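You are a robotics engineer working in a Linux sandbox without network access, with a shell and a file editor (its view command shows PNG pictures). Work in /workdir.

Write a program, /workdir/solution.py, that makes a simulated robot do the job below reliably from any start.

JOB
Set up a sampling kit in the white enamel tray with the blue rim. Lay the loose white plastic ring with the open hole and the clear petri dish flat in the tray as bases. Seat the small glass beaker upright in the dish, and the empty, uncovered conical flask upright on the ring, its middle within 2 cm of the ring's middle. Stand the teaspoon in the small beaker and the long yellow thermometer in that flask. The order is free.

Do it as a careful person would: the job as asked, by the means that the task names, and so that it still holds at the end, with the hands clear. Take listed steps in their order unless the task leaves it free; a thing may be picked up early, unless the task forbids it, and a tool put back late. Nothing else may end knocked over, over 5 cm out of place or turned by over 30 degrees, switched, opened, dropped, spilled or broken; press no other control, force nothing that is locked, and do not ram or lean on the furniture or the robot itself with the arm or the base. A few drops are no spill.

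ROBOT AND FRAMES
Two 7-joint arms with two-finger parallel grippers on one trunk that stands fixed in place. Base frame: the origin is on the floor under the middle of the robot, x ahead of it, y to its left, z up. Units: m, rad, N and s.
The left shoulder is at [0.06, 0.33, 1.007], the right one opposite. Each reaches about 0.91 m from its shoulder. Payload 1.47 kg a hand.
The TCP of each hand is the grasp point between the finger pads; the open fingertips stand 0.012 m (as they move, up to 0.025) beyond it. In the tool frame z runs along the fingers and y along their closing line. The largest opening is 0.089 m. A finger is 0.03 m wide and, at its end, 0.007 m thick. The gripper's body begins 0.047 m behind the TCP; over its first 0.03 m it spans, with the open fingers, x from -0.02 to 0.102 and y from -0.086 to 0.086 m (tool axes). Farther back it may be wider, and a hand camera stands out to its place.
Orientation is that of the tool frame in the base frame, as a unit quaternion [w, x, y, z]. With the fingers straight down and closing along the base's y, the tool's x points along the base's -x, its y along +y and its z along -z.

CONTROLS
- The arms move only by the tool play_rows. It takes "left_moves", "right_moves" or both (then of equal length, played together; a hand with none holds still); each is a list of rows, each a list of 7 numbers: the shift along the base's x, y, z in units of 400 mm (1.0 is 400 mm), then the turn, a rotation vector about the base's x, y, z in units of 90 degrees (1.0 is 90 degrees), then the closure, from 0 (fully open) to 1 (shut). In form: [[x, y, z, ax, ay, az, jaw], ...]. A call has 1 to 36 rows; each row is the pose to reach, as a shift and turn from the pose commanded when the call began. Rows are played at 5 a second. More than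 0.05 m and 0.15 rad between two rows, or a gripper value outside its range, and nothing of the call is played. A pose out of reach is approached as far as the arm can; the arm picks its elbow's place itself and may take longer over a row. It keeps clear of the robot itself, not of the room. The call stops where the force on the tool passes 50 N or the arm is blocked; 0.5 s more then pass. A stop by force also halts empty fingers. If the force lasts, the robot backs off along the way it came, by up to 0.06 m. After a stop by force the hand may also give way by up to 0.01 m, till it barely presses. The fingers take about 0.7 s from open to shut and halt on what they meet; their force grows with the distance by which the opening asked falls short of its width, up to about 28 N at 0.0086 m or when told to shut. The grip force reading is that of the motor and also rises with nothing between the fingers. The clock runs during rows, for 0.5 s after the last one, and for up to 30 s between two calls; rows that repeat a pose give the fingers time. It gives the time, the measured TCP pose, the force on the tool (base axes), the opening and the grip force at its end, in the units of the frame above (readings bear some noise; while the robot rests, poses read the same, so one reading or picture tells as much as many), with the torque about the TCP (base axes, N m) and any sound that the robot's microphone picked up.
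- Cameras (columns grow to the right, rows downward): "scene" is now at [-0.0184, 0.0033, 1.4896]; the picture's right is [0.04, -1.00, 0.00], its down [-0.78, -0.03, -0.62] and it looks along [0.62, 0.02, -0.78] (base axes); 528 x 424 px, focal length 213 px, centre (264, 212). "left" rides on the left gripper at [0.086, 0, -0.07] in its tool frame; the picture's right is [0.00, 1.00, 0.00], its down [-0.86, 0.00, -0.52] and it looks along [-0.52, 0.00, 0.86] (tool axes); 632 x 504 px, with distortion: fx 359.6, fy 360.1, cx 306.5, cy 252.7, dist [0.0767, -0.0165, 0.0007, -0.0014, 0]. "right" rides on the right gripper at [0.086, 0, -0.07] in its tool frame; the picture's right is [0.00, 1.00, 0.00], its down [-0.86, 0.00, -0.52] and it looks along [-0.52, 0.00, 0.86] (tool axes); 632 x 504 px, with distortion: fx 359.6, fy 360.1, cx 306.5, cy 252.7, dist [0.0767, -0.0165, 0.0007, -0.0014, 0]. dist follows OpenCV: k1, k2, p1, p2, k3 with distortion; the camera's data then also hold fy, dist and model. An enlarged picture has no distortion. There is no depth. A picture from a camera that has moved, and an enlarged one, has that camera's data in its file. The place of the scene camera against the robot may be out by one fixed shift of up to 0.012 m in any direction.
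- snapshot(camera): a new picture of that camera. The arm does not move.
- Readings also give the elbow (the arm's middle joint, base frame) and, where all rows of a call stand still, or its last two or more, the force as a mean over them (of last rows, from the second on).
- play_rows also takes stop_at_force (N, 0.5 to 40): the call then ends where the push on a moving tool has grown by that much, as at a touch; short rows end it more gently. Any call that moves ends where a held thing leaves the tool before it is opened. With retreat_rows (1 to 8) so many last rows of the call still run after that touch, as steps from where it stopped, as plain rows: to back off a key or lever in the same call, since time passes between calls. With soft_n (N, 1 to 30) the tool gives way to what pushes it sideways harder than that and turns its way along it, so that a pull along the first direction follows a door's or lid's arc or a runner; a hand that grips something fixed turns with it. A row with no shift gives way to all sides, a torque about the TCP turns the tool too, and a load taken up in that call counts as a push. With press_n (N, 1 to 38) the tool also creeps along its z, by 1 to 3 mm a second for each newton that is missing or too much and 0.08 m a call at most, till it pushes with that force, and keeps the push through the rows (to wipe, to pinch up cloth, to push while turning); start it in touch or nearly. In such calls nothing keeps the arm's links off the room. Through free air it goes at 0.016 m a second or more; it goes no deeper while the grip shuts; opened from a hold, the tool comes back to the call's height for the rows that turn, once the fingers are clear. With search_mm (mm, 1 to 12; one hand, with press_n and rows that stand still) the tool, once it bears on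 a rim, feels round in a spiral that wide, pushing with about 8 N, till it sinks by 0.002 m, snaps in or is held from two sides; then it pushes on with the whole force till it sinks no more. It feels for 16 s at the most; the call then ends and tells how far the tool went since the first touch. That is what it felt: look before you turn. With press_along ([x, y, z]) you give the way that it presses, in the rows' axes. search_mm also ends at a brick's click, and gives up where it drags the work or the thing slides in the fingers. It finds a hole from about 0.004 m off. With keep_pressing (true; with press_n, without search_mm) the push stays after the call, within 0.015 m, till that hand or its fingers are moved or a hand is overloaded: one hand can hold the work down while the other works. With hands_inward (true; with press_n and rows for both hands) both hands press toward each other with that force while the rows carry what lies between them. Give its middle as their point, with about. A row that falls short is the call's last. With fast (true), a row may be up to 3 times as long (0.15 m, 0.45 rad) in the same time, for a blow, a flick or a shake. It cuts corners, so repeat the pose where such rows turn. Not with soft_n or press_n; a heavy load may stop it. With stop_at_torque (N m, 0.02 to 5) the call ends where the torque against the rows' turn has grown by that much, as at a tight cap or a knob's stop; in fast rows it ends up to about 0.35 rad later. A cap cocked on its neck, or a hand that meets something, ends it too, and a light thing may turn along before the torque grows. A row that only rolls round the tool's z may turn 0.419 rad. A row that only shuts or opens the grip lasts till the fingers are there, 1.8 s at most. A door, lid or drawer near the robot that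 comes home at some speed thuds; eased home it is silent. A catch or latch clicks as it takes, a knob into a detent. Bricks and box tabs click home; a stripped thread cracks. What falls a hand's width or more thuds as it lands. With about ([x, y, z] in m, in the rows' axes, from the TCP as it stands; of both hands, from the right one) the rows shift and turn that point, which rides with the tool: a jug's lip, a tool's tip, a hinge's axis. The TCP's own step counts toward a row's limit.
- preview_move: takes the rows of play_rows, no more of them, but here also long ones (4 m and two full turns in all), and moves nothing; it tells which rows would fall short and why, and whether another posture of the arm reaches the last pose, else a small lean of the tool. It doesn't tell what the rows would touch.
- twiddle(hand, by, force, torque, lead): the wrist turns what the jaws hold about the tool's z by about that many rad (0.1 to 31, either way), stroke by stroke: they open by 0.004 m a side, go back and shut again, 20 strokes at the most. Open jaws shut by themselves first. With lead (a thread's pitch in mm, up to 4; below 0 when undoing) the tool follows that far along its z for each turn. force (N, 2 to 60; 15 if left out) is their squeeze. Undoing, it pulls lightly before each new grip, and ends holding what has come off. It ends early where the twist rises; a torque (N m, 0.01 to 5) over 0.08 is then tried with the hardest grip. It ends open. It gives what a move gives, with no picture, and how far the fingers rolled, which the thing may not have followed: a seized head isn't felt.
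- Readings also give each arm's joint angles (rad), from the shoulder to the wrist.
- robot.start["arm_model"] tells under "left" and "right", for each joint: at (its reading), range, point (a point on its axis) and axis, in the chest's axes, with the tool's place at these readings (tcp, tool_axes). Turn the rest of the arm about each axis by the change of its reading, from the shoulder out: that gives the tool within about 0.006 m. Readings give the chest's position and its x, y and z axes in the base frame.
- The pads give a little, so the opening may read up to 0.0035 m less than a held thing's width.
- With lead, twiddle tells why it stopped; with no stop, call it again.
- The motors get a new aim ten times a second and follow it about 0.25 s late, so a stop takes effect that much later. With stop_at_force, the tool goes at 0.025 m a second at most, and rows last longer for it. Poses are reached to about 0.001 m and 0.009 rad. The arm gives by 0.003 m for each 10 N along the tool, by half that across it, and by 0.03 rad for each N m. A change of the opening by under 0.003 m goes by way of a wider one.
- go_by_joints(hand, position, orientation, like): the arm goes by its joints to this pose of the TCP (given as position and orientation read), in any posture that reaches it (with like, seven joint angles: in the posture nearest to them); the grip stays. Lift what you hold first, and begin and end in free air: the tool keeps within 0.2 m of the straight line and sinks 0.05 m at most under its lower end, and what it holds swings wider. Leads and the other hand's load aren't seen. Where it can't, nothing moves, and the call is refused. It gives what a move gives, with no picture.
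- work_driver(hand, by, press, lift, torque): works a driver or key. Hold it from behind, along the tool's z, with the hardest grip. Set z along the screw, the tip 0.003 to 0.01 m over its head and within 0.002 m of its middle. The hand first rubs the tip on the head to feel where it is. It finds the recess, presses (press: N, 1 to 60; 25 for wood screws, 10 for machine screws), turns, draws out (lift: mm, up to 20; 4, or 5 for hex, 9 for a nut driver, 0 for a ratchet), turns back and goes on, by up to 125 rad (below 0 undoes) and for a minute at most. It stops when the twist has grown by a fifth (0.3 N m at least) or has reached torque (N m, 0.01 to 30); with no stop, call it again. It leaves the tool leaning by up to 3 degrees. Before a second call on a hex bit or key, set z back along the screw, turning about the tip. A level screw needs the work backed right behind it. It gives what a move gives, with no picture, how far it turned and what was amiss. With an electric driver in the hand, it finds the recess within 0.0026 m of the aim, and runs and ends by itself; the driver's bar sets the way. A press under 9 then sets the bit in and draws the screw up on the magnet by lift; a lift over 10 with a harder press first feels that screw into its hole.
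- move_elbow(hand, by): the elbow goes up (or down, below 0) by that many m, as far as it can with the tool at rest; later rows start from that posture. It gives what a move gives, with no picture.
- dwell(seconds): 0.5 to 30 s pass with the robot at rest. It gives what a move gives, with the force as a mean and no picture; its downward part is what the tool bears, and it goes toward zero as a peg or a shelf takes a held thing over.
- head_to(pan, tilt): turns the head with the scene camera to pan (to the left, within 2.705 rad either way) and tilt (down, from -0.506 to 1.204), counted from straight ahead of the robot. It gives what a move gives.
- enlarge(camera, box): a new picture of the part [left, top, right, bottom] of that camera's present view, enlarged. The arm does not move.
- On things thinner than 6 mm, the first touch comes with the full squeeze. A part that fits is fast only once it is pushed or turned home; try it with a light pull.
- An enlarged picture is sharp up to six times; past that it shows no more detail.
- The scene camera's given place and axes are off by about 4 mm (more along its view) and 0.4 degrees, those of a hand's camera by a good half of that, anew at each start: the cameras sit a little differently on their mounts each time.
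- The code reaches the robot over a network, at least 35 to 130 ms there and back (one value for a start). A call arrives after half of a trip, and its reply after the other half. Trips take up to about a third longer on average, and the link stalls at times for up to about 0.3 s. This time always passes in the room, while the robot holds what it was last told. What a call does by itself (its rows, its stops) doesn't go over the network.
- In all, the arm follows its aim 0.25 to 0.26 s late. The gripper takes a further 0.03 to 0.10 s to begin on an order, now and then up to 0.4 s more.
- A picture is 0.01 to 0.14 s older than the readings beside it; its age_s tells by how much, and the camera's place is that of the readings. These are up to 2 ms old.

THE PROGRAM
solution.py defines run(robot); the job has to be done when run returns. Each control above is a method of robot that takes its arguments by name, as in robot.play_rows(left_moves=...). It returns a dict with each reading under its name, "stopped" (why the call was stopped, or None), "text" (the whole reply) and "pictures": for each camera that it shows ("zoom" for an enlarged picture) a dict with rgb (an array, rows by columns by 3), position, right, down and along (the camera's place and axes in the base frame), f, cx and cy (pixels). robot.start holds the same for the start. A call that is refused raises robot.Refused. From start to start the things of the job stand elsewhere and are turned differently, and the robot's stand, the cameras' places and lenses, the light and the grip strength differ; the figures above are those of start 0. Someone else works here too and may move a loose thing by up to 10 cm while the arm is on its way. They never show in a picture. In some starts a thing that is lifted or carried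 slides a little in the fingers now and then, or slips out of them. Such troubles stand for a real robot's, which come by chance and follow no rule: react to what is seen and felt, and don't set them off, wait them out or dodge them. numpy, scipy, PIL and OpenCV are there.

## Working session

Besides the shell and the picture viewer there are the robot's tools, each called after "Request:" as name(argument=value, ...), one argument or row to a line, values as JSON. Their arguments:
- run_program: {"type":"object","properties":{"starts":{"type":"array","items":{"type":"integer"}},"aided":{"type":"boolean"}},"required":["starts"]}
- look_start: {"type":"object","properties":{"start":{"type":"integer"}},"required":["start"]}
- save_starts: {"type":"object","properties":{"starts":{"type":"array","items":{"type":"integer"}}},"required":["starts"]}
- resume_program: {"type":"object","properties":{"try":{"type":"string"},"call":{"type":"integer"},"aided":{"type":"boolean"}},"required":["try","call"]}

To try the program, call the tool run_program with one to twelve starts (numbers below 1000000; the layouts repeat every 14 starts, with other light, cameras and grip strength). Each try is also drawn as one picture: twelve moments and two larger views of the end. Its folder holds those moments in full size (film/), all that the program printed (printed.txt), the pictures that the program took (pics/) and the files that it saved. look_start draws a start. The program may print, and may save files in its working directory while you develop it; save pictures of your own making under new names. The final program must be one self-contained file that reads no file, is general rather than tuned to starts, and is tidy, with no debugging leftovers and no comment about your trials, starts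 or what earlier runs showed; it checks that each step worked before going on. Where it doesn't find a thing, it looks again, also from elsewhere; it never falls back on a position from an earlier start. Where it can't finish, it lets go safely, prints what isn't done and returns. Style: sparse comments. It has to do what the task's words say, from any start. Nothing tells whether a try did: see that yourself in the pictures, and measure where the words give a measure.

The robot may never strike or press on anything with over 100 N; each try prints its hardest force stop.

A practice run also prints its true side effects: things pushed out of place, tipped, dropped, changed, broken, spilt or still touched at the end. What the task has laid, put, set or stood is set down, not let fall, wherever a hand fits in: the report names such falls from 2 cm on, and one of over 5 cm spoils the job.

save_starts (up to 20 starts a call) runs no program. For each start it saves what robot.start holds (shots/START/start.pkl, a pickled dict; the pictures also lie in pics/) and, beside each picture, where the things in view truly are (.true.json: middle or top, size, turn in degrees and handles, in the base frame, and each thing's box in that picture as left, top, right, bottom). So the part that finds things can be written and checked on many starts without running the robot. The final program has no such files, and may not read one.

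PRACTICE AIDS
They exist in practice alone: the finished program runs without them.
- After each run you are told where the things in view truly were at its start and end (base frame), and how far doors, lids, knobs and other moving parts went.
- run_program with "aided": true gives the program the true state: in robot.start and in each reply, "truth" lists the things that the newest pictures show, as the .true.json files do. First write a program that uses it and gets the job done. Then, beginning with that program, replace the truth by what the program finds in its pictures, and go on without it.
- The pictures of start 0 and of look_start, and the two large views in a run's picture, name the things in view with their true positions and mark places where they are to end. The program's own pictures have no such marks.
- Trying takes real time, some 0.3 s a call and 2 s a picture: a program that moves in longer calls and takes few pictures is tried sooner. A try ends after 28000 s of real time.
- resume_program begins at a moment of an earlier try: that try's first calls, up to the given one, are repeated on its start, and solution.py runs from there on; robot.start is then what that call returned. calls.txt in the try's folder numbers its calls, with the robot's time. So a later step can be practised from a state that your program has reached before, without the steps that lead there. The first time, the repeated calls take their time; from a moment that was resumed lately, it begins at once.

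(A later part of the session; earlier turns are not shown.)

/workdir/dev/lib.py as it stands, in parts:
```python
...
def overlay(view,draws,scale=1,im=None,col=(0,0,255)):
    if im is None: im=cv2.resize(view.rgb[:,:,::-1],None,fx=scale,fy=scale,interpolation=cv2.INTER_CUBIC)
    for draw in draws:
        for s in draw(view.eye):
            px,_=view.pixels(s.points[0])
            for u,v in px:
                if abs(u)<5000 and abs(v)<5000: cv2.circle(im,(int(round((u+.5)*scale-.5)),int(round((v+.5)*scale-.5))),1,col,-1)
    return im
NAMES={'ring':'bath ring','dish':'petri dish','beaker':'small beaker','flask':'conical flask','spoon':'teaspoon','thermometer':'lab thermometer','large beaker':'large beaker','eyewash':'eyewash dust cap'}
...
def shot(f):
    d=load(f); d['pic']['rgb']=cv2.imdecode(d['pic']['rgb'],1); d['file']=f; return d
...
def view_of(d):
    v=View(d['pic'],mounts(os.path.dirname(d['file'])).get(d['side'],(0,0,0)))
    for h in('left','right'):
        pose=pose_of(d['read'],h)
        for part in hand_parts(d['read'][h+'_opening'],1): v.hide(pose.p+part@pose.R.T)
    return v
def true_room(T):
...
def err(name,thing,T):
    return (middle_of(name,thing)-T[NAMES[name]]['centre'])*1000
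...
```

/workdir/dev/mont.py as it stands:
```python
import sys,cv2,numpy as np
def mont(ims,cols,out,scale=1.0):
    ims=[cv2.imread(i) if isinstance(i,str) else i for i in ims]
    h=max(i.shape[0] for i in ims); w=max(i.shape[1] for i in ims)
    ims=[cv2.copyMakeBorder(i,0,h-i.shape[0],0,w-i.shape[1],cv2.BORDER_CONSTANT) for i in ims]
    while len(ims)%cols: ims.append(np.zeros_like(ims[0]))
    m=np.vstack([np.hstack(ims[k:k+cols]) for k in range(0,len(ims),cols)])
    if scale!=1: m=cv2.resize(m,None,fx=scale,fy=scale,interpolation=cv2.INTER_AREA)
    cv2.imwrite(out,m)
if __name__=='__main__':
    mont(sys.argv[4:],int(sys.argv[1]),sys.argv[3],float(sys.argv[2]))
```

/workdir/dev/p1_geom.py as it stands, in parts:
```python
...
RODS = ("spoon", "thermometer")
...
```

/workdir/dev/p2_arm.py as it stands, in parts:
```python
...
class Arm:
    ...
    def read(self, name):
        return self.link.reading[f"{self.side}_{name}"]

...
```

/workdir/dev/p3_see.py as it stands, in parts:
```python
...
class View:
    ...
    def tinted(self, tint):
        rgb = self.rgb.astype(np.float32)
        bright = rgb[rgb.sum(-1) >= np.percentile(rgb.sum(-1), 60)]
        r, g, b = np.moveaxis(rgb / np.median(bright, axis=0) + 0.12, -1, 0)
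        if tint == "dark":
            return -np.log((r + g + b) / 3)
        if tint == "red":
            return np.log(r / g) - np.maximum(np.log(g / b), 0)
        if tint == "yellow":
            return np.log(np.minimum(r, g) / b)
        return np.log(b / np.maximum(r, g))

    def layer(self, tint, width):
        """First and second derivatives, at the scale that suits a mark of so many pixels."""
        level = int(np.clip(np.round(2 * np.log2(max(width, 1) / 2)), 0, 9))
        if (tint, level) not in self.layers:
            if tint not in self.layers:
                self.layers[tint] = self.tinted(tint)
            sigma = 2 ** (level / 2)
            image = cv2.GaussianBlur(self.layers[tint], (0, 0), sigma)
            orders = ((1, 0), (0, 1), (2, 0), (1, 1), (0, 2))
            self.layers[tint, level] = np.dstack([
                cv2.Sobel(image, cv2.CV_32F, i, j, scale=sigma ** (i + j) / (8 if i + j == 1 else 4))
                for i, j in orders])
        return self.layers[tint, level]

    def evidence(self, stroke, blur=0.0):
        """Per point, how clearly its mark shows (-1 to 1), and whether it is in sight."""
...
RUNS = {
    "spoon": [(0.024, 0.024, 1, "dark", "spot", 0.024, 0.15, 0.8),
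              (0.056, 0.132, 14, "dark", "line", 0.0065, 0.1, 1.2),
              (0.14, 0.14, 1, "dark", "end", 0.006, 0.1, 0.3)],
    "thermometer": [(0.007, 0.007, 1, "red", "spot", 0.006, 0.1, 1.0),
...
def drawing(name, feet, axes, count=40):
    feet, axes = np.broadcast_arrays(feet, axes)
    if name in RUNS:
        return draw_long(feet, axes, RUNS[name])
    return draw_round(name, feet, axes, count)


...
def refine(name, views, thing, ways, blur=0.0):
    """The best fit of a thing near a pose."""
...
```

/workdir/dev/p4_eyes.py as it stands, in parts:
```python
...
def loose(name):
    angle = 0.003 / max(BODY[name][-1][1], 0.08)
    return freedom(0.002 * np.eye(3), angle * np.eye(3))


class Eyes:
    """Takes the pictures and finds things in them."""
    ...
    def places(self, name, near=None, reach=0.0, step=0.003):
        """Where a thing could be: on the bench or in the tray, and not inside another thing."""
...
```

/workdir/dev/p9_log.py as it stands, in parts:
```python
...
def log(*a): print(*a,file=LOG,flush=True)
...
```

```bash
cd /workdir/dev; cat p4_eyes.py; cat p5_job.py
```

```text
LEVEL = freedom(0.0015 * np.eye(3)[:2])
# The least score that counts as having found a thing.
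SURE = {"ring": 0.35, "dish": 0.3, "beaker": 0.3, "flask": 0.25, "spoon": 0.3, "thermometer": 0.3}
# How high the two ends of a rod are when it lies.
LYING = {"spoon": (0.008, 0.004), "thermometer": (0.005, 0.0055)}


def loose(name):
    angle = 0.003 / max(BODY[name][-1][1], 0.08)
    return freedom(0.002 * np.eye(3), angle * np.eye(3))


class Eyes:
    """Takes the pictures and finds things in them."""

    def __init__(self, link, room, arms):
        self.link, self.room, self.arms = link, room, arms
        self.shifts, self.box = {}, None

    def masked(self, view):
        for arm in self.arms:
            pose = arm.pose
            for part in hand_parts(arm.read("opening"), 1):
                view.hide(pose.p + part @ pose.R.T)
        return view

    def shoot(self, arm):
        picture = self.link.call("snapshot", camera=arm.side)["pictures"][arm.side]
        if arm.side not in self.shifts:
            fingers = finger_stroke(arm.pose, arm.read("opening"))
            self.shifts[arm.side] = camera_shift(View(picture), fingers, 0.003)
        return self.masked(View(picture, self.shifts[arm.side]))

    def overview(self):
        """The head's enlarged view of the tray and the air above it, set right by the tray's rim."""
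        tray = self.room.tray
        if self.box is None:
            middle = tray.p + 0.1 * UP
            reply = self.link.call("head_to", pan=np.radians(bearing(middle)), tilt=0.8)
            wide = View(self.link.call("snapshot", camera="scene")["pictures"]["scene"])
            centre, depth = wide.pixels(middle)
            half = wide.focal * [0.28, 0.225] / depth
            self.box = [*(centre - half).tolist(), *(centre + half).tolist()]
        picture = self.link.call("enlarge", camera="scene", box=self.box)["pictures"]["zoom"]
        if "scene" not in self.shifts:
            rim = draw_tray(tray.p[None], [np.radians(bearing(tray.R[:, 0]))])(None)[0]
            self.shifts["scene"] = camera_shift(View(picture), rim, 0.01)
        return self.masked(View(picture, self.shifts["scene"]))

    def places(self, name, near=None, reach=0.0, step=0.003):
        """Where a thing could be: on the bench or in the tray, and not inside another thing."""
        room = self.room
        low, high = WORK_AREA
        if near is not None:
            low, high = np.maximum(low, near[:2] - reach), np.minimum(high, near[:2] + reach)
        places = room.resting(name, patch((low + high) / 2, (high - low) / 2, step))
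        radius = min(BODY[name][0][2], 0.02 if name in RODS else 1)
        free = room.from_screen(places) > radius - 0.005
        for other, thing in room.things.items():
            if other != name and other not in RODS and BODY[other][0][0] == 0:
                span = np.linalg.norm((places - thing.foot)[:, :2], axis=1)
                stacked = BASE.get(name) == other or BASE.get(other) == name
                if not stacked and not (name in RODS and other in ("ring", "dish")):
                    free &= span > max(radius, BODY[other][0][2])
        return places[free]

    def standing(self, name, views, places):
        fit = search(name, views, places, UP, LEVEL)
        return fit._replace(thing=Thing(self.room.resting(name, fit.thing.foot), UP)) if fit.thing else fit

    def spots(self, name, views, points, run, count):
        """Where a rod's spot shows best among the points."""
        low, _, _, *looks = RUNS[name][run]
        rating = match(views, draw_long(points, UP[None], [(0, 0, 1, *looks)]))
        return low, points[peaks(points, rating, count, 0.015)]

    def lying(self, name, views, places):
        tip, end = LYING[name]
        length = BODY[name][-1][1]
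        axes = directions([90 - np.degrees((end - tip) / length)], 0.2 / length)
        ways = freedom(0.002 * np.eye(3)[:2], [0.004 / length * UP])
        feet = []
        for run in range(2 if name == "thermometer" else 1):
            along, spots = self.spots(name, views, places + tip * UP, run, 6)
            feet += [spot - along * axes for spot in spots]
        return search(name, views, np.vstack(feet), np.tile(axes, (len(feet), 1)), ways, 5, 0.006)

    def in_vessel(self, name, views):
        """The best fit of a rod that stands in its vessel and leans on the mouth."""
        base = BASE[name]
        vessel, (floor, radius) = self.room.things[base], BEARS[base]
        feet = patch((0, 0), radius, 0.005)
        feet = feet[np.linalg.norm(feet, axis=1) < radius] + floor * UP
        mouth = directions([90], 0.2 / MOUTH[base]) * (MOUTH[base] - 0.004) + BODY[base][-1][1] * UP
        axes = unit(mouth - feet[:, None]).reshape(-1, 3)
        feet = vessel.foot + np.repeat(feet, len(mouth), axis=0)
        return search(name, views, feet, axes, loose(name)[[0, 1, 3, 4]])

    def in_hand(self, name, views, pose, held):
        """The best fit of a held thing, which may have slid and turned between the pads."""
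        thing, (x, y, z) = in_room(held, pose), pose.R.T
        pivot = thing.foot + (pose.p - thing.foot) @ thing.axis * thing.axis
        slides, angles = np.arange(-0.021, 0.022, 0.003), np.radians(np.arange(-21, 22, 1.5))
        motions = np.array([[*(a * x + b * z), *(c * y)] for a, b, c in product(slides, slides, angles)])
        ways = freedom([0.0015 * x, 0.0015 * z, 0.0005 * y], [0.012 * y, 0.005 * np.cross(y, thing.axis)])
        stayed = refine(name, views, thing, ways)
        moved = search(name, views, *displaced(thing, pivot, motions), ways)
        return moved if moved.score > stayed.score + 0.03 else stayed


ORDER = ("dish", "beaker", "spoon", "ring", "flask", "thermometer")
BASE = {"beaker": "dish", "spoon": "beaker", "flask": "ring", "thermometer": "flask"}
RODS = ("spoon", "thermometer")
# Where in the tray the two bases are wanted.
SPOT = {"dish": (-0.03, 0.09), "ring": (-0.03, -0.08)}
# How high above its foot a base bears what stands in or on it.
BEARS = {"dish": 0.004, "ring": 0.013, "beaker": 0.002, "flask": 0.002}
# Grips: the opening before, the opening asked for, and the range that a true hold reads.
GRIP = {
    "dish": (0.026, 0.0, (-0.001, 0.012)),
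    "ring": (0.064, 0.0, (0.036, 0.054)),
    "beaker": (WIDE, 0.0, (0.06, 0.08)),
    "flask": (0.07, 0.0, (0.026, 0.042)),
    "spoon": (0.03, 0.0, (0.002, 0.014)),
    "thermometer": (0.03, 0.0, (0.002, 0.012)),
}

Hold = namedtuple("Hold", "pose cost low")


def holds(name, thing, ground):
    """Ways to take hold of a thing; a low one has the fingertips on the ground."""
    def low(point, R, cost):
        sunk = fingertip(GRIP[name][0]) * -R[2, 2] + 0.015 * abs(R[2, 0])
        tips = np.r_[point[:2], ground + sunk]
        return Hold(Pose(tips - 0.015 * R[:, 2] * [1, 1, 0], R), cost, True)

    yaws = range(-180, 180, 15)
    if name in RODS:
        best, choices = (0.124, (0, -0.005)) if name == "spoon" else (0.195, (0, 0.02, 0.04, 0.06, -0.015))
        for off, tilt in product(choices, (0, -15, 15, -30)):
            yield low(thing.foot + (best + off) * thing.axis, attitude(bearing(thing.axis), tilt),
                      abs(tilt) / 15 + abs(off) / 0.03)
    elif name in SPOT:
        radius = 0.0425 if name == "dish" else 0.046
        for yaw, side, tilt in product(yaws, (1, -1), (0, 8)):
            R = attitude(yaw, tilt)
            yield low(thing.foot + side * radius * R[:, 1], R, tilt / 4)
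    else:
        height, best = (0.076, 15) if name == "beaker" else (0.122, 30)
        for yaw, tilt in product(yaws, range(0, best + 40, 15)):
            yield Hold(Pose(thing.foot + height * UP, attitude(yaw, tilt)), abs(tilt - best) / 40, False)


class Job:
    def __init__(self, link):
        self.room = Room()
        self.left, self.right = self.arms = [Arm(link, side, self.room) for side in ("left", "right")]
        self.left.other, self.right.other = self.right, self.left
        self.eyes = Eyes(link, self.room)
        self.surveys = 0

    def unfold(self):
        for arm in self.arms:
            aside = Pose(arm.shoulder + [0.3, -0.03 * arm.outward, 0.245], attitude(-150 * arm.outward))
            arm.move([aside, arm.home])

    def survey(self):
        views = []
        for arm, sights in ((self.left, (((0.53, 0.24), 0, 42), ((0.58, -0.06), -50, 52))),
                            (self.right, (((0.52, -0.15), 0, 42), ((0.63, -0.05), 20, 42)))):
            for point, yaw, tilt in sights:
                pose = looking_at(np.r_[point, 0.85], yaw, tilt, 0.46 if self.room.tray is None else 0.53)
                if self.room.tray is None:
                    arm.move([pose])
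                else:
                    arm.travel(pose)
                views.append(self.eyes.shoot(arm, "survey"))
            if self.room.tray is None:
                arm.move([arm.home])
            else:
                arm.park()
        self.eyes.survey(views)

    def done(self, name):
        room = self.room
        thing = room.things.get(name)
        if thing is None:
            return False
        if name in SPOT:
            return (lean(thing.axis) < 4
                    and room.from_rim(thing.foot) < -(BODY[name][0][2] + TRAY_WALL))
        if not self.done(BASE[name]):
            return False
        offset = apart(thing.foot, room.things[BASE[name]].foot)
        if name in RODS:
            return lean(thing.axis) < 50 and offset < 0.045
        return lean(thing.axis) < 4 and offset < 0.012

    def free_spot(self, name, wish, in_tray):
        room, radius = self.room, BODY[name][0][2]
        places = at_height(patch(wish[:2], 0.2, 0.005), 0.0)
        places[:, 2] = room.ground(places)
        free = room.gap(places + 0.008 * UP, (name, "bench")) - radius
        if in_tray:
            free[room.from_rim(places) > 0] = -1
        cost = np.linalg.norm((places - wish)[:, :2], axis=1) + 4 * np.maximum(0.02 - free, 0)
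        return places[np.argmin(cost + 9 * (free < 0.003))]

    def seat(self, name):
        """Where the foot of a thing belongs."""
        if name in SPOT:
            tray = self.room.tray
            return self.free_spot(name, tray.p + tray.R @ np.r_[SPOT[name], 0], True)
        return self.room.things[BASE[name]].foot + BEARS[BASE[name]] * UP

    def placing(self, name, held, seat, yaw, base):
        """The tool's poses over the seat and at it, for a held thing and the hand's direction."""
        slant, back = {"spoon": (12, 0.008), "thermometer": (4, 0.005)}.get(name, (0, 0)) if base else (0, 0)
        goal = Thing(seat - back * heading(yaw), turn(np.radians(slant) * heading(yaw + 90)) @ UP)
        tilt = np.degrees(np.arctan2(held.axis[0], -held.axis[2]))
        pose = holding(held, attitude(yaw, tilt), goal)
        rise = BODY[base][-1][1] + 0.025 if base in ("beaker", "flask") else 0.055
        return shifted(pose, rise * goal.axis), pose

    def plan_drop(self, arm, name, held, width, seat, base, state=None):
        """A way to the seat: the poses that lead over it, and the hand's direction there."""
        state = state or (arm.pose, arm.joints)
        opening, load = GRIP[name][0], body_points(name, held)
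        skip = (name, "bench") if name in SPOT else (name,)
        options = []
        for yaw in range(-180, 180, 15):
            over, pose = self.placing(name, held, seat, yaw, base)
            if arm.within_reach(pose) and arm.within_reach(over):
                gap = arm.hand_gap([pose, backed(pose, 0.03), over], Leg(pose, opening, skip))
                if gap > 0.002:
                    spin = np.linalg.norm(turn_between(state[0].R, pose.R))
                    options.append((arm.strain(pose) + spin / 4 + 0.01 / gap, yaw, over, pose))
        for _, yaw, over, pose in sorted(options, key=lambda option: option[0])[:5]:
            then = [Leg(pose, width, skip, None, 0.002), Leg(backed(pose, 0.08), opening, skip, None, 0.002)]
            poses, _ = arm.route(over, state, then, opening=width, skip=(name,), load=load, margin=0.01)
            if poses:
                return poses, yaw
        return None

    def plan(self, name, seat, base):
        """The arm and the hold that bring a thing to the seat."""
        thing, (opening, _, (_, width)) = self.room.things[name], GRIP[name]
        options = []
        for hold, arm in product(holds(name, thing, self.room.ground(thing.foot + 0.05 * thing.axis)), self.arms):
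            held = in_tool(thing, hold.pose)
            if not arm.within_reach(hold.pose):
                continue
            ends = [self.placing(name, held, seat, bearing(seat - arm.shoulder) + off, base)[1] for off in (0, 90, -90)]
            ends = [pose for pose in ends if arm.within_reach(pose)]
            if ends:
                leg = Leg(hold.pose, opening, (name, "bench") if hold.low else (name,), None, 0.002)
                gap = arm.hand_gap([backed(hold.pose, d) for d in (0, 0.02, 0.05)], leg)
                if gap > leg.margin:
                    options.append((hold.cost + arm.strain(hold.pose) + min(map(arm.strain, ends)) + 0.012 / gap, arm, hold, held, leg))
        for _, arm, hold, held, leg in sorted(options, key=lambda option: option[0])[:30]:
            then = [leg, leg._replace(to=shifted(hold.pose, 0.055 * UP), opening=width)]
            poses, state = arm.route(backed(hold.pose, 0.09), then=then, opening=opening)
            if poses and self.plan_drop(arm, name, held, width, seat, base, state):
                return arm, hold, poses
        return None

    def reach_for(self, name, seat, base):
        """Brings a hand's fingers round the thing where it is now seen to be."""
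        for _ in range(6):
            plan = self.plan(name, seat, base)
            if plan is None:
                return None
            arm, hold, poses = plan
            arm.other.park()
            arm.jaw = 1 - GRIP[name][0] / WIDE
            arm.move(poses)
            before = self.room.things[name]
            now = self.eyes.find_again(name, [self.eyes.shoot(arm, "ready " + name)])
            if apart(now.foot, before.foot) > 0.008 or now.axis @ before.axis < 0.998:
                continue
            spin = swing(before.axis, now.axis)
            pose = Pose(now.foot + spin @ (hold.pose.p - before.foot), spin @ hold.pose.R)
            arm.move([backed(pose, 0.075)])
            blocked = arm.feel((0.069 if hold.low else 0.075) * pose.R[:, 2], 0.005)
            if not blocked and self.eyes.still_there(name, [self.eyes.shoot(arm, "at " + name)]):
                return arm, hold
            arm.move([backed(pose, 0.11)], 0.015)
            self.eyes.find_again(name, [self.eyes.shoot(arm, "again " + name)])
        raise Trouble(f"the {name} does not stay put")

    def take(self, arm, name, hold):
        opening, squeeze, (least, most) = GRIP[name]
        if hold.low:
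            if not arm.feel(-0.014 * UP, 0.001):
                raise Trouble(f"no ground felt at the {name}")
            spare = 0.0025 if name == "dish" else 0.001
            arm.move([shifted(arm.aim, (spare + fingertip((least + most) / 2) - fingertip(opening)) * UP)])
        held = in_tool(self.room.things[name], arm.pose)
        width = arm.grip(squeeze)
        if not least < width < most:
            raise Trouble(f"the {name} was missed")
        arm.move([shifted(arm.aim, 0.055 * UP)], 0.015)
        self.eyes.shoot(arm, "lifted " + name)
        return held, width

    def put(self, arm, name, held, width, seat, base):
        drop = self.plan_drop(arm, name, held, width, seat, base)
        if drop is None:
            raise Trouble(f"no way on with the {name}")
        poses, yaw = drop
        arm.move(poses, 0.03, 0.1)
        views = [self.eyes.shoot(arm, "over " + name)]
        if arm.read("opening") < min(0.002, width - 0.002) or abs(arm.read("opening") - width) > 0.02:
            raise Trouble(f"the {name} slipped")
        self.room.things[name] = in_room(held, arm.pose)
        if base:
            views += self.watch(arm.other, self.room.things[name].foot, name)
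        held = self.eyes.find_held(name, views, arm, held)
        if base:
            self.eyes.find_again(base, views)
            seat = self.seat(name)
        over, pose = self.placing(name, held, seat, yaw, base)
        arm.move([over])
        down = unit(pose.p - over.p)
        touched = arm.feel(pose.p - over.p - 0.008 * down, 0.004, 2.0) or arm.feel(0.022 * down, 0.001, 2.0)
        short = (pose.p - arm.pose.p) @ down
        self.eyes.shoot(arm, f"down {name} {touched} {short:.4f}")
        self.room.things[name] = in_room(held, arm.pose)
        arm.grip(GRIP[name][0])
        arm.move([backed(arm.aim, 0.09)], 0.012)
        self.eyes.find_again(name, [self.eyes.shoot(arm, "after " + name)])
        if base:
            self.eyes.shoot(arm.other, "afterwatch " + name)

    def watch(self, arm, point, name):
        """Pictures of a point by the free hand, from two sides."""
        views, sideways = [], arm.other.pose.R[:, 1]
        poses = [looking_at(point, yaw, tilt, distance)
                 for yaw, tilt, distance in product(range(-105, 120, 15), (60, 75), (0.27, 0.34))]
        poses = [pose for pose in poses if arm.within_reach(pose)]
        ways = [pose.R @ CAMERA_AXES[:, 2] for pose in poses]
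        costs = [arm.strain(pose) / 2 - 2 * abs(way @ sideways) + np.linalg.norm(pose.p - point)
                 for pose, way in zip(poses, ways)]
        for i in np.argsort(costs):
            if all(ways[i] @ view.axes[:, 2] < 0.91 for view in views):
                route, _ = arm.route(poses[i], margin=0.025)
                if route:
                    arm.move(route)
                    views.append(self.eyes.shoot(arm, "watch " + name))
                    if len(views) == 2:
                        break
        return views

    def transfer(self, name, seat, base=None):
        reached = self.reach_for(name, seat, base)
        if reached is None:
            return False
        arm, hold = reached
        held, width = self.take(arm, name, hold)
        self.put(arm, name, held, width, seat, base)
        arm.other.park()
        arm.park()
        return True

    def step(self, name):
        if self.transfer(name, self.seat(name), BASE.get(name)):
            return
        middle = np.array([0.5, 0.0, self.room.bench])
        if name in RODS or not self.transfer(name, self.free_spot(name, middle, False)):
            raise Trouble(f"no arm can bring the {name} to its place")

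    def recover(self):
        for arm in self.arms:
            if apart(arm.pose.p, arm.home.p) > 0.01:
                self.eyes.shoot(arm, "trouble")
                arm.grip(max(0.03, min(WIDE, arm.read("opening") + 0.02)))
                arm.move([shifted(arm.aim, 0.06 * UP)], 0.02)
        for arm in self.arms:
            arm.park()
            arm.grip(WIDE)

    def work(self):
        self.unfold()
        self.survey()
        troubles = 0
        for _ in range(12):
            left = [name for name in ORDER if not self.done(name)]
            if not left or troubles > 2:
                break
            try:
                self.step(left[0])
            except Trouble as trouble:
                log("TROUBLE", trouble)
                print("TROUBLE", trouble)
                troubles += 1
                self.recover()
                self.survey()
        for arm in self.arms:
            arm.grip(WIDE)
        self.survey()


def run(robot):
    Job(Link(robot)).work()
```

```bash
cd /workdir/dev; cat p4_true.py p9_log.py lib.py build_true.sh t11.py t9.py vp.py lg.sh; ls ../runs ../runs/008_start3 | head -80; ls ../shots | head -40
```

```text
NAMES={'ring':'bath ring','dish':'petri dish','beaker':'small beaker','flask':'conical flask','spoon':'teaspoon','thermometer':'lab thermometer','large beaker':'large beaker'}
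def true_thing(name,t):
    c=np.array(t.get('centre') or t['top'],float)
    if name in ('spoon','thermometer'):
        a=-heading(t['yaw']) if name=='spoon' else heading(t['yaw'])
        if t['foot_top_z'][1]-t['foot_top_z'][0]>0.09: a=UP
        L=BODY[name][-1][1]
        return Thing(c-a*L/2,a)
    return Thing(np.r_[c[:2],t['foot_top_z'][0]],UP)

class Eyes:
    def __init__(self, link, room):
        self.link, self.room = link, room
    def shoot(self, arm, tag):
        TAG[0]=tag
        pic=self.link.call("snapshot", camera=arm.side)["pictures"][arm.side]
        return View(pic)
    def survey(self, views):
        room=self.room; T=TRUTH
        if room.tray is None:
            room.bench=0.85
            t=T['enamel tray']; room.tray=Pose(np.r_[(t.get('centre') or t['top'])[:2],0.85],np.eye(3))
            room.screen,_=find_screen(views,room.tray)
            e=np.r_[T['eyewash dust cap']['centre'][:2],0.85]
            room.things['eyewash']=Thing(e,UP); room.things['eyewash lever']=Thing(np.r_[T['eyewash lever']['centre'][:2],0.85],UP)
            room.things['large beaker']=Thing(room.tray.p+[0.249,-0.152,0],UP)
        for n,k in NAMES.items():
            if k in T: room.things[n]=true_thing(n,T[k])
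    def find_again(self,name,views):
        t=true_thing(name,TRUTH[NAMES[name]]); log('again',name,'moved',t.foot-self.room.things[name].foot)
        self.room.things[name]=t
        return t
    def find_held(self,name,views,arm,held):
        e=in_room(held,arm.pose); log('held',name,'expected centre',e.foot+e.axis*BODY[name][-1][1]/2,TRUTH[NAMES[name]])
        t=TRUTH[NAMES[name]]; d=np.array(t['centre'])-(e.foot+e.axis*BODY[name][-1][1]/2)
        return in_tool(Thing(e.foot+d,e.axis),arm.pose) if name not in ('dish','ring') else held
    def still_there(self,name,views):
        return apart(true_thing(name,TRUTH[NAMES[name]]).foot,self.room.things[name].foot)<0.004


import pickle, traceback, time
np.set_printoptions(precision=4,suppress=True,linewidth=200)
TRUTH={}; TAG=['']; COUNT=[0]; LOG=open('log.txt','w')
def log(*a): print(*a,file=LOG,flush=True)
_call=Link.call
def _logged(self,name,**kw):
    COUNT[0]+=1
    r=_call(self,name,**kw)
    changed=[]
    for t in r.get('truth') or []:
        o=TRUTH.get(t['name'])
        if o and t['name'] in NAMES.values() and 'foot_top_z' in t and ((o.get('centre') or o.get('top'))!=(t.get('centre') or t.get('top')) or o['tilt']!=t['tilt']): changed.append(f"{t['name']} {t.get('centre') or t.get('top')} yaw {t['yaw']} tilt {t['tilt']} z {t['foot_top_z']}")
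        TRUTH[t['name']]=t
    h='left' if 'left_moves' in kw or 'left' in (kw.get('camera'),kw.get('hand')) else 'right'
    g=self.reading
    if name in('snapshot','enlarge'):
        pic=list(r['pictures'].values())[0]
        pic=dict(pic); pic['rgb']=cv2.imencode('.png',pic['rgb'])[1]
        pickle.dump(dict(pic=pic,side=kw['camera'],tag=TAG[0],truth=dict(TRUTH),fresh=[t['name'] for t in r.get('truth') or []],read={k:v for k,v in g.items() if k not in('pictures','arm_model','truth')}),open(f'{COUNT[0]:03d}.pkl','wb'))
        log(COUNT[0],'%.1f'%g['time_s'],name,kw['camera'],TAG[0],'|',changed or '')
    else:
        n=len(kw.get(h+'_moves',[]))
        extra=[l for l in r['text'].split('\n') if not l.startswith(('left_','right_','time_s','chest','head pan','left joints','right joints','stopped in'))]
        log(COUNT[0],'%.1f'%g['time_s'],name,h,n,{k:v for k,v in kw.items() if 'moves' not in k and k.startswith(('stop','press','soft'))} or '',g[h+'_position'],'F',g[h+'_force'],'open',g[h+'_opening'],g[h+'_gripper_force'],'J',np.round(g[h+'_joint angles'],1).tolist(),'STOP '+r['stopped'].replace('the force on the tool changed by as much as was asked','touch').replace("; the commanded pose now lies on the row's line, as far along as the tool got",'') if r['stopped'] else '',extra or '',changed or '')
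    return r
Link.call=_logged
_run=run
def run(robot):
    for t in robot.start.get('truth') or []: TRUTH[t['name']]=t
    t0=time.process_time()
    try: _run(robot)
    except Exception as e:
        log(traceback.format_exc()); print('EXC',repr(e))
    print('calls',COUNT[0],'cpu %.0f'%(time.process_time()-t0))
import pickle,json,time,glob,sys
for _f in ('p1_geom.py','p2_arm.py','p3_see.py','p4_eyes.py'): exec(open('/workdir/dev/'+_f).read())
from mont import mont
np.set_printoptions(precision=4,suppress=True,linewidth=170)
def load(p): return pickle.load(open(p,'rb'))
def pose_of(read,h):
    w,x,y,z=read[h+'_orientation']; return Pose(np.array(read[h+'_position']),Rotation.from_quat([x,y,z,w]).as_matrix())
def overlay(view,draws,scale=1,im=None,col=(0,0,255)):
    if im is None: im=cv2.resize(view.rgb[:,:,::-1],None,fx=scale,fy=scale,interpolation=cv2.INTER_CUBIC)
    for draw in draws:
        for s in draw(view.eye):
            px,_=view.pixels(s.points[0])
            for u,v in px:
                if abs(u)<5000 and abs(v)<5000: cv2.circle(im,(int(round((u+.5)*scale-.5)),int(round((v+.5)*scale-.5))),1,col,-1)
    return im
NAMES={'ring':'bath ring','dish':'petri dish','beaker':'small beaker','flask':'conical flask','spoon':'teaspoon','thermometer':'lab thermometer','large beaker':'large beaker','eyewash':'eyewash dust cap'}
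import os
_src=open('/workdir/dev/p4_true.py').read(); exec(_src[_src.index('def true_thing'):_src.index('class Eyes')])
def shot(f):
    d=load(f); d['pic']['rgb']=cv2.imdecode(d['pic']['rgb'],1); d['file']=f; return d
def mounts(run):
    c=run+'/shift.cache'
    if not os.path.exists(c):
        ds=[shot(f) for f in sorted(glob.glob(run+'/[0-9]*.pkl'))[:9]]; out={}
        for h in('left','right'):
            d=[d for d in ds if d['side']==h][0]
            out[h]=camera_shift(View(d['pic']),finger_stroke(pose_of(d['read'],h),d['read'][h+'_opening']),0.003)
        z=[d for d in ds if d['side']=='scene' and d['pic']['f']>400]
        if z:
            t=z[0]['truth']['enamel tray']
            out['scene']=camera_shift(View(z[0]['pic']),draw_tray(np.r_[(t.get('centre') or t['top'])[:2],0.85][None],[0])(None)[0],0.01)
        pickle.dump(out,open(c,'wb'))
    return load(c)
def view_of(d):
    v=View(d['pic'],mounts(os.path.dirname(d['file'])).get(d['side'],(0,0,0)))
    for h in('left','right'):
        pose=pose_of(d['read'],h)
        for part in hand_parts(d['read'][h+'_opening'],1): v.hide(pose.p+part@pose.R.T)
    return v
def true_room(T):
    room=Room(); room.bench=0.85
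    t=T['enamel tray']; room.tray=Pose(np.r_[(t.get('centre') or t['top'])[:2],0.85],np.eye(3))
    e=np.r_[T['eyewash dust cap']['centre'][:2],0.85]
    room.screen=Pose(np.array([0.6,e[1]-0.155+0.003,0.85]),np.eye(3))
    room.things['eyewash']=Thing(e,UP); room.things['eyewash lever']=Thing(e+[-0.02,0.035,0],UP)
    room.things['large beaker']=Thing(room.tray.p+[0.249,-0.152,0],UP)
    for n,k in NAMES.items():
        if k in T and n in ORDER: room.things[n]=true_thing(n,T[k])
    return room
def err(name,thing,T):
    return (middle_of(name,thing)-T[NAMES[name]]['centre'])*1000
def index(pattern):
    out=[]
    for run in sorted(glob.glob('/workdir/runs/'+pattern)):
        for l in open(run+'/log.txt'):
            w=l.split('|')[0].split()
            if len(w)>3 and w[2] in('snapshot','enlarge'): out.append((f'{run}/{int(w[0]):03d}.pkl',' '.join(w[4:])))
    return out
cd /workdir/dev; cat p1_geom.py p2_arm.py p3_see.py p4_true.py p5_job.py p9_log.py > ../solution.py
exec(open('lib.py').read())
# single-view re-finding
idx=index('00[78]_*')
for name in sys.argv[1:]:
  for kind in ('ready','again','at','after'):
    rows=[]; t0=time.time()
    for f,t in idx:
        if t!=f'{kind} {name}' or (kind=='after' and name in RODS): continue
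        d=shot(f); v=view_of(d); T=d['truth']; room=true_room(T); eyes=Eyes(None,room,[])
        c=np.array(T[NAMES[name]]['centre'])
        pl=eyes.places(name,c,0.12+(0.15 if name=='thermometer' else 0.05 if name=='spoon' else 0))
        fit=(eyes.lying if name in RODS else eyes.standing)(name,[v],pl)
        e=err(name,fit.thing,T)
        far=pl[np.linalg.norm((pl-c)[:,:2],axis=1)>0.02] if name not in RODS else pl[room.gap_to(name,pl)>0.02]
        f2=(eyes.lying if name in RODS else eyes.standing)(name,[v],far)
        rows.append((np.linalg.norm(e[:2]),fit.score,f2.score,f[14:-4]))
    if rows:
        print(name,kind,'err',np.round(sorted(r[0] for r in rows),1)[[len(rows)//2,-2,-1] if len(rows)>1 else 0],'score',np.round(sorted(r[1] for r in rows),2)[[0,min(1,len(rows)-1),len(rows)//2]],'false',np.round(sorted(r[2] for r in rows),2)[[len(rows)//2,-1]],[(r[3],round(r[0]),round(r[1],2)) for r in rows if r[0]>3.5].__repr__().replace('np.float64',''),'%.1fs'%((time.time()-t0)/len(rows)/2),flush=True)
import pickle,json,time,glob,sys
for _f in ('p1_geom.py','p2_arm.py','p3_see.py','p4_true.py','p5_job.py'): exec(open('/workdir/dev/'+_f).read())
np.set_printoptions(precision=3,suppress=True,linewidth=170)
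class R: pass
EW={7:[.757,-.155],11:[.757,-.105],12:[.757,-.155],10:[.757,-.055]}
for r in glob.glob('/workdir/runs/00[45]_*'):
    t=pickle.load(open(r+'/r2.pkl','rb'))['truth']; EW[int(r.split('start')[1])%14]=t.get('eyewash dust cap',{'centre':[0.757,-.1]})['centre'][:2]
EW.setdefault(6,[.757,-.055]);EW.setdefault(9,[.807,-.105])
def setarm(link,arm,pose,j):
    x,y,z,w=Rotation.from_matrix(pose.R).as_quat()
    link.reading.update({arm.side+'_position':pose.p,arm.side+'_orientation':[w,x,y,z],arm.side+'_joint angles':j})
for s in map(int,sys.argv[1:]):
    r=R(); r.start=pickle.load(open(f'/workdir/shots/{s}/start.pkl','rb'))
    T={}
    for f in glob.glob(f'/workdir/shots/{s}/pics/*.true.json'):
        d=json.load(open(f)); 
        for t in (d if isinstance(d,list) else d['things']): T[t['name']]=t
    link=Link(r); job=Job(link); room=job.room
    for a in job.arms: setarm(link,a,a.home,a.posture)
    room.bench=0.85; t=T['enamel tray']; room.tray=Pose(np.r_[(t.get('centre') or t['top'])[:2],0.85],np.eye(3))
    e=np.r_[EW[s],0.85]
    room.screen=Pose(np.array([0.6,e[1]-0.155+0.003,0.85]),np.eye(3))
    room.things['eyewash']=Thing(e,UP); room.things['eyewash lever']=Thing(e+[-0.02,0.035,0],UP)
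    room.things['large beaker']=Thing(room.tray.p+[0.249,-0.152,0],UP)
    for n,k in NAMES.items():
        if k in T: room.things[n]=true_thing(n,T[k])
    out=f'{s}: '; t0=time.time()
    def go(name,seat,base):
        global out
        p=job.plan(name,seat,base)
        if not p: out+=f' {name}:NONE'; return False
        arm,hold,poses=p; held=in_tool(room.things[name],hold.pose)
        _,st=arm.route(backed(hold.pose,0.09),then=[Leg(hold.pose,0.03,(name,'bench'),None,-1),Leg(shifted(hold.pose,0.055*UP),0.03,(name,'bench'),None,-1)],opening=GRIP[name][0])
        ps,yaw=job.plan_drop(arm,name,held,GRIP[name][2][1],seat,base,st)
        room.things[name]=in_room(held,job.placing(name,held,seat,yaw,base)[1])
        out+=f' | {name[:5]} {arm.side[0]} y{bearing(hold.pose.R[:,0]):.0f} t{180-lean(hold.pose.R[:,2]):.0f}>{yaw} n{len(ps)}'+(f' z+{ps[0].p[2]-st[0].p[2]:.2f}' if len(ps)>1 else '')
        return True
    for name in ORDER:
        if not go(name,job.seat(name),BASE.get(name)):
            if go(name,job.free_spot(name,np.array([0.5,0,0.85]),False),None): go(name,job.seat(name),BASE.get(name))
    print(out,f'{time.time()-t0:.0f}s',flush=True)
import sys,glob,pickle,cv2,numpy as np
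from mont import mont
# vp.py run scale cols tagword...
run=glob.glob('/workdir/runs/'+sys.argv[1])[0]; ims=[]
for f in sorted(glob.glob(run+'/[0-9]*.pkl')):
    d=pickle.load(open(f,'rb'))
    if any(w in d['tag'] or w==f[-7:-4] for w in sys.argv[4:]):
        im=cv2.imdecode(d['pic']['rgb'],1)[:,:,::-1].copy()
        cv2.putText(im,f[-7:-4]+' '+d['side'][0]+' '+d['tag'],(5,20),0,0.6,(0,0,255),2); ims.append(im)
mont(ims,int(sys.argv[3]),'/workdir/pics/a.png',float(sys.argv[2]))
cut -c1-${3:-250} /workdir/runs/$1/log.txt | sed "s/play_rows//; s/stop_at_force/sf/; s/stopped in//; s/ (left hand)//; s/ (right hand)//" | sed -n "$2"
../runs:
002_start3
003_start0
004_start0
004_start3
005_start15
005_start16
005_start18
005_start19
005_start21
005_start22
005_start27
006_start0
006_start1
006_start3
006_start4
007_start0
007_start1
008_start10
008_start11
008_start12
008_start13
008_start2
008_start3
008_start4
008_start5
008_start6
008_start7
008_start8
008_start9

../runs/008_start3:
004.pkl
006.pkl
009.pkl
011.pkl
014.pkl
017.pkl
022.pkl
024.pkl
028.pkl
031.pkl
034.pkl
037.pkl
040.pkl
047.pkl
049.pkl
052.pkl
054.pkl
057.pkl
060.pkl
063.pkl
065.pkl
067.pkl
071.pkl
074.pkl
075.pkl
080.pkl
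083.pkl
085.pkl
087.pkl
090.pkl
095.pkl
097.pkl
099.pkl
101.pkl
105.pkl
108.pkl
109.pkl
115.pkl
118.pkl
123.pkl
125.pkl
129.pkl
132.pkl
136.pkl
139.pkl
142.pkl
144.pkl
146.pkl
0
1
10
11
12
13
2
3
4
5
6
7
8
9
```

```bash
cd /workdir/dev; python vp.py 008_start4 0.62 4 spoon; python t11.py spoon
```

```text
spoon ready err [181.3 211.  212.1] score [0.39 0.48 0.57] false [0.57 0.66] [('007_start0/061', 184, (0.52)), ('007_start1/061', 166, (0.56)), ('008_start10/057', 174, (0.66)), ('008_start11/064', 185, (0.48)), ('008_start12/056', 211, (0.62)), ('008_start13/063', 147, (0.58)), ('008_start2/057', 212, (0.55)), ('008_start3/080', 167, (0.55)), ('008_start3/087', 180, (0.61)), ('008_start4/060', 127, (0.59)), ('008_start5/056', 187, (0.39)), ('008_start6/056', 210, (0.59)), ('008_start8/057', 193, (0.56)), ('008_start9/063', 181, (0.57))] 0.3s
spoon again err [3.  1.2 3. ] score [0.64 0.64 0.64] false [0.54 0.54] [] 0.2s
spoon at err [ 93.  158.3 171.2] score [0.6  0.6  0.64] false [0.63 0.69] [('007_start0/066', 158, (0.61)), ('008_start10/060', 149, (0.6)), ('008_start11/067', 91, (0.65)), ('008_start12/059', 74, (0.64)), ('008_start13/059', 171, (0.61)), ('008_start13/066', 93, (0.66)), ('008_start2/060', 66, (0.61)), ('008_start3/083', 98, (0.6)), ('008_start3/090', 128, (0.64)), ('008_start4/063', 113, (0.69)), ('008_start5/059', 75, (0.64)), ('008_start6/059', 117, (0.61)), ('008_start8/060', 80, (0.64)), ('008_start9/066', 67, (0.63))] 0.3s
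```

View /workdir/pics/a.png

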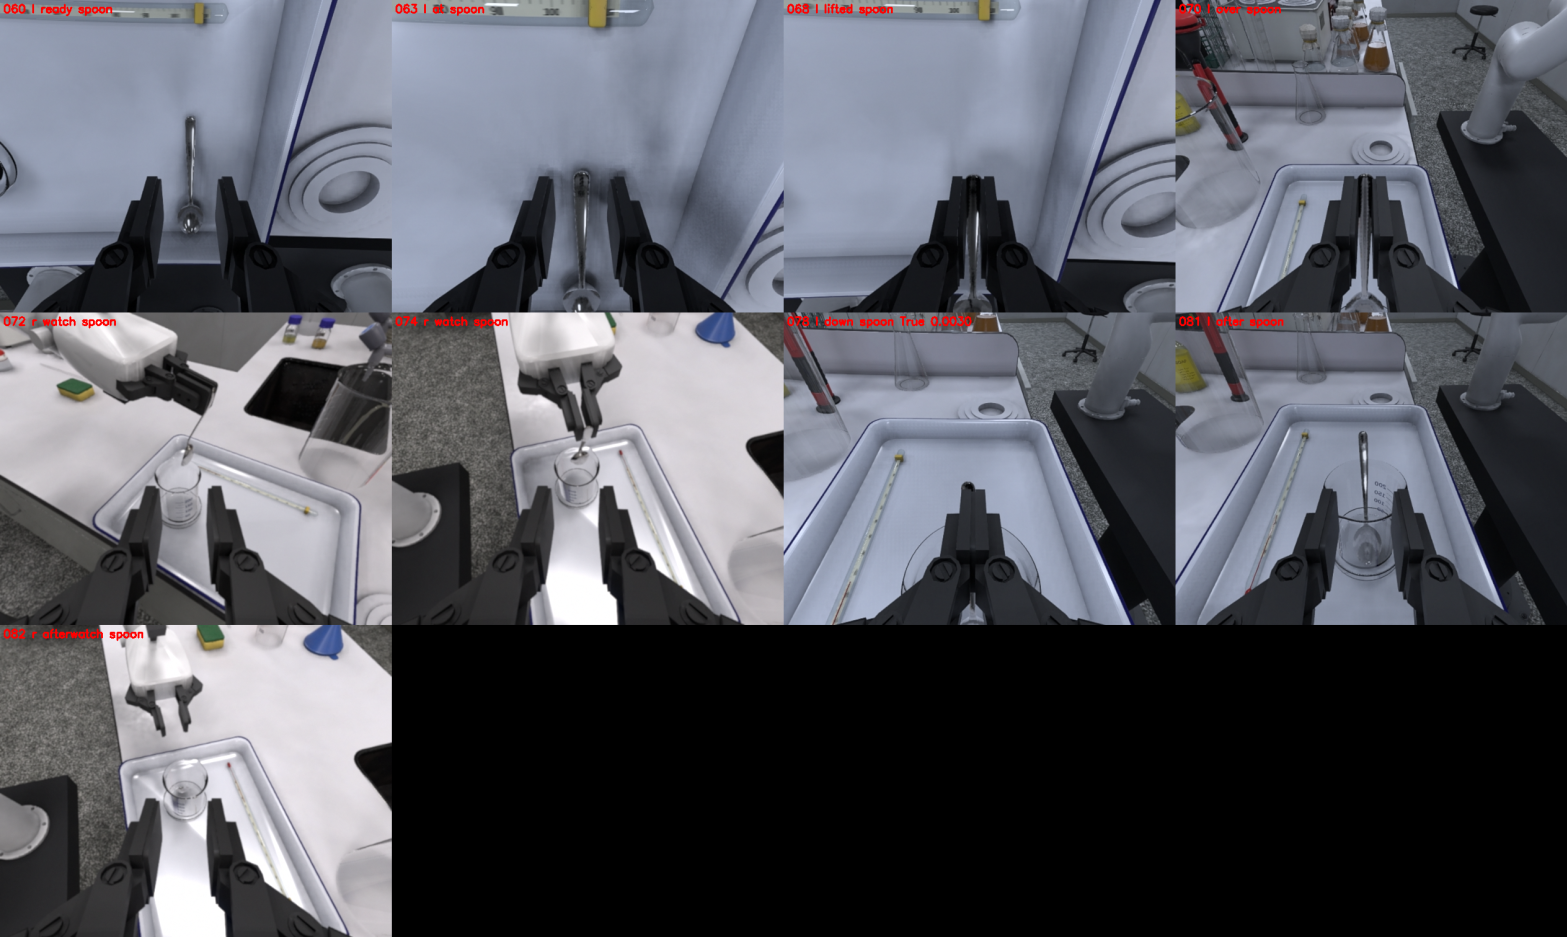

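```bash
cd /workdir/dev; cat > t12.py <<'E'
exec(open('lib.py').read())
ims=[]
for f in sys.argv[2:]:
    name=sys.argv[1]
    d=shot('/workdir/runs/'+f+'.pkl'); v=view_of(d); T=d['truth']; room=true_room(T); eyes=Eyes(None,room,[])
    c=np.array(T[NAMES[name]]['centre'])
    pl=eyes.places(name,c,0.17)
    fit=(eyes.lying if name in RODS else eyes.standing)(name,[v],pl)
    t=room.things[name]
    tf=refine(name,[v],t,loose(name))
    im=overlay(v,[drawing(name,fit.thing.foot[None],fit.thing.axis[None])],1)
    im=overlay(v,[drawing(name,tf.thing.foot[None],tf.thing.axis[None])],1,im,(0,255,0))
    im[v.open==0]//=2; im[v.open==0,0]+=60
    print(f,fit.score,tf.score,err(name,tf.thing,T),[ (np.round((lambda r:(r[0]*r[1]).sum()/(r[1].sum()+1e-9))(v.evidence(s)),2), np.round(v.evidence(s)[1].mean(),2)) for s in drawing(name,tf.thing.foot[None],tf.thing.axis[None])(v.eye)].__repr__().replace('np.float64','').replace('np.float32',''))
    ims.append(im)
mont(ims,3,'/workdir/pics/a.png',0.8)
E
python t12.py spoon 008_start4/060 008_start4/063 008_start5/056 008_start10/057 008_start10/060 008_start11/064
```

```text
008_start4/060 0.5938472048456742 0.6241068280097902 [ -4.2529   2.6535 -14.7117] [((0.61), (0.8)), ((0.64), (1.2)), ((0.62), (0.3))]
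008_start4/063 0.6901732028226717 0.5543580786347936 [ 9.3756  1.4409 -1.8242] [((0.48), (0.8)), ((0.59), (1.2)), ((0.61), (0.3))]
008_start5/056 0.39404082657084555 0.6143879036405934 [ -3.0106   1.9849 -14.0629] [((0.6), (0.8)), ((0.62), (1.2)), ((0.64), (0.3))]
008_start10/057 0.6582820255309103 0.6069400977190715 [ -1.8276   3.458  -11.4414] [((0.58), (0.8)), ((0.62), (1.2)), ((0.61), (0.3))]
008_start10/060 0.6019781880137571 0.5359523222203623 [12.2931  1.159  -0.3873] [((0.49), (0.8)), ((0.56), (1.2)), ((0.57), (0.3))]
008_start11/064 0.4848468923172308 0.6120868916177156 [ -9.7853   1.8515 -21.6037] [((0.62), (0.8)), ((0.61), (1.2)), ((0.6), (0.3))]
```

View /workdir/pics/a.png

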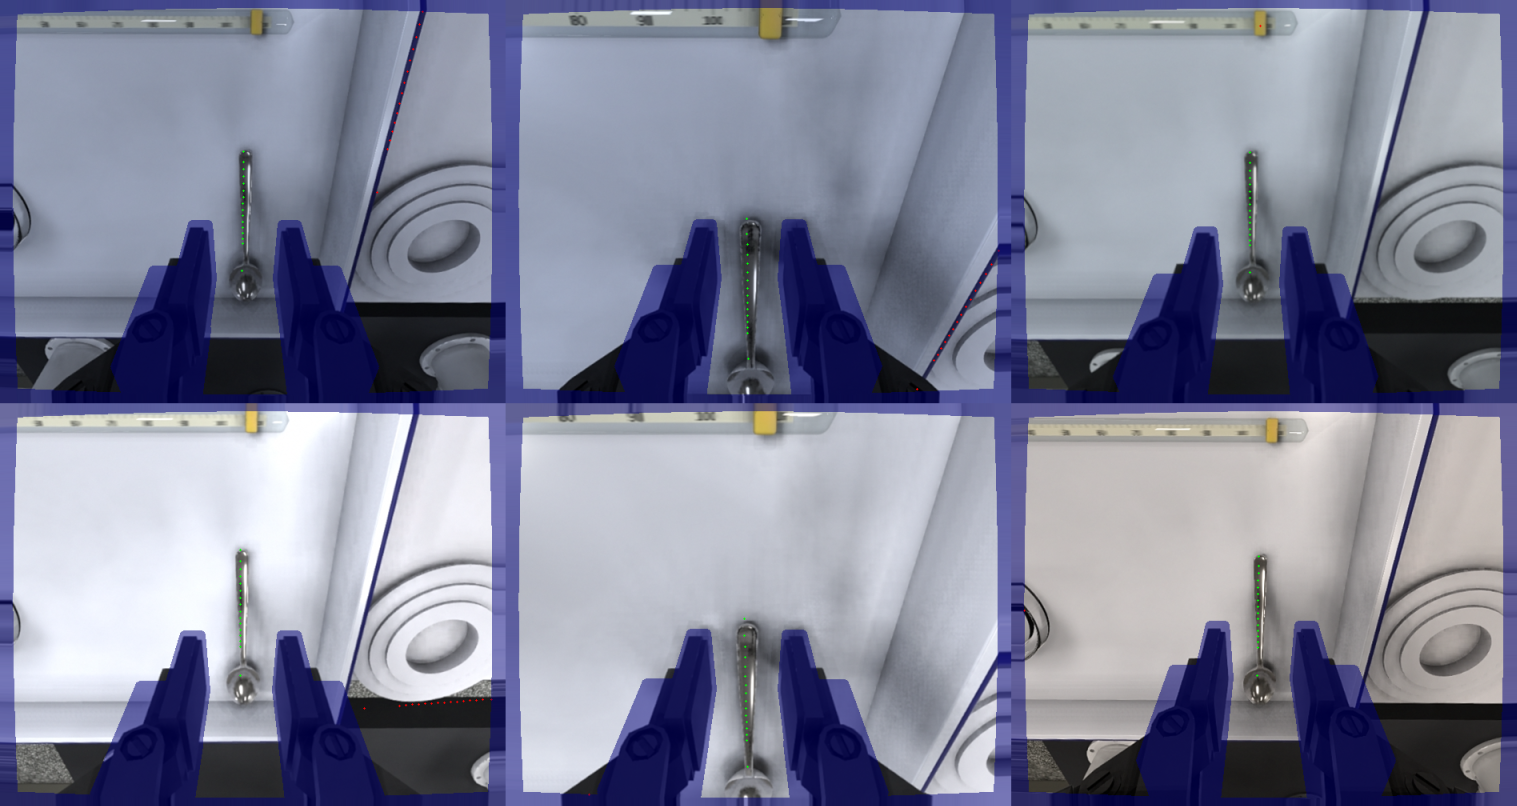

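```bash
cd /workdir/dev; python - <<'E'
s=open('p3_see.py').read()
s=s.replace('''        if tint == "dark":
            return -np.log((r + g + b) / 3)
''','''        dark, blue = -np.log((r + g + b) / 3), np.log(b / np.maximum(r, g))
        if tint == "dark":
            return dark
        if tint == "metal":
            coloured = cv2.dilate(np.log(np.max([r, g, b], 0) / np.min([r, g, b], 0)), np.ones((3, 3)))
            return np.clip(dark, 0, 0.7) * np.clip(2 - coloured / 0.15, 0, 1)
''').replace('''        return np.log(b / np.maximum(r, g))

''','''        return blue

''')
s=s.replace('''            image = cv2.GaussianBlur(self.layers[tint], (0, 0), sigma)
''','''            image = self.layers[tint]
            if tint == "metal":
                glint = cv2.getStructuringElement(cv2.MORPH_ELLIPSE, (int(0.6 * sigma) * 2 + 3,) * 2)
                image = cv2.morphologyEx(image, cv2.MORPH_CLOSE, glint)
            image = cv2.GaussianBlur(image, (0, 0), sigma)
''')
s=s.replace('''"dark", "spot", 0.024, 0.15, 0.8),
              (0.056, 0.132, 14, "dark", "line", 0.0065, 0.1, 1.2),
              (0.14, 0.14, 1, "dark", "end", 0.006, 0.1, 0.3)]''','''"metal", "spot", 0.024, 0.15, 0.8),
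              (0.056, 0.132, 14, "metal", "line", 0.0065, 0.1, 1.2),
              (0.14, 0.14, 1, "metal", "end", 0.006, 0.1, 0.3)]''')
open('p3_see.py','w').write(s)
E
cat > t13.py <<'E'
exec(open('lib.py').read())
ims=[]
for f in sys.argv[2:]:
    d=shot('/workdir/runs/'+f+'.pkl'); v=view_of(d)
    m=v.tinted(sys.argv[1]); m=cv2.morphologyEx(m,cv2.MORPH_CLOSE,np.ones((5,5)))
    ims+=[v.rgb[:,:,::-1].copy(),np.dstack([np.clip(255-m*350,0,255).astype(np.uint8)]*3)]
mont(ims,4,'/workdir/pics/a.png',0.6)
E
python t11.py spoon | cut -c1-700; python t13.py metal 008_start4/060 008_start10/057 008_start4/004 008_start5/006 008_start4/081 008_start11/004
```

```text
spoon ready err [193.2 211.8 218.3] score [0.45 0.45 0.53] false [0.53 0.54] [('007_start0/061', 192, (0.45)), ('007_start1/061', 200, (0.52)), ('008_start10/057', 187, (0.45)), ('008_start11/064', 183, (0.51)), ('008_start12/056', 202, (0.54)), ('008_start13/056', 185, (0.54)), ('008_start13/063', 212, (0.54)), ('008_start2/057', 193, (0.54)), ('008_start3/080', 191, (0.54)), ('008_start3/087', 120, (0.46)), ('008_start4/060', 205, (0.52)), ('008_start5/056', 208, (0.52)), ('008_start6/056', 218, (0.54)), ('008_start8/057', 200, (0.54)), ('008_start9/063', 179, (0.53))] 0.3s
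spoon again err [0.6 0.6 0.6] score [0.65 0.67 0.67] false [0.53 0.53] [] 0.3s
spoon at err [101.2 164.  173.1] score [0.47 0.48 0.5 ] false [0.49 0.51] [('007_start0/066', 108, (0.51)), ('008_start10/060', 118, (0.49)), ('008_start11/067', 101, (0.48)), ('008_start12/059', 76, (0.5)), ('008_start13/059', 104, (0.53)), ('008_start13/066', 173, (0.47)), ('008_start2/060', 106, (0.49)), ('008_start3/083', 98, (0.56)), ('008_start3/090', 164, (0.51)), ('008_start4/063', 83, (0.51)), ('008_start5/059', 123, (0.49)), ('008_start6/059', 77, (0.5)), ('008_start8/060', 81, (0.5)), ('008_start9/066', 68, (0.49))] 0.3s
```

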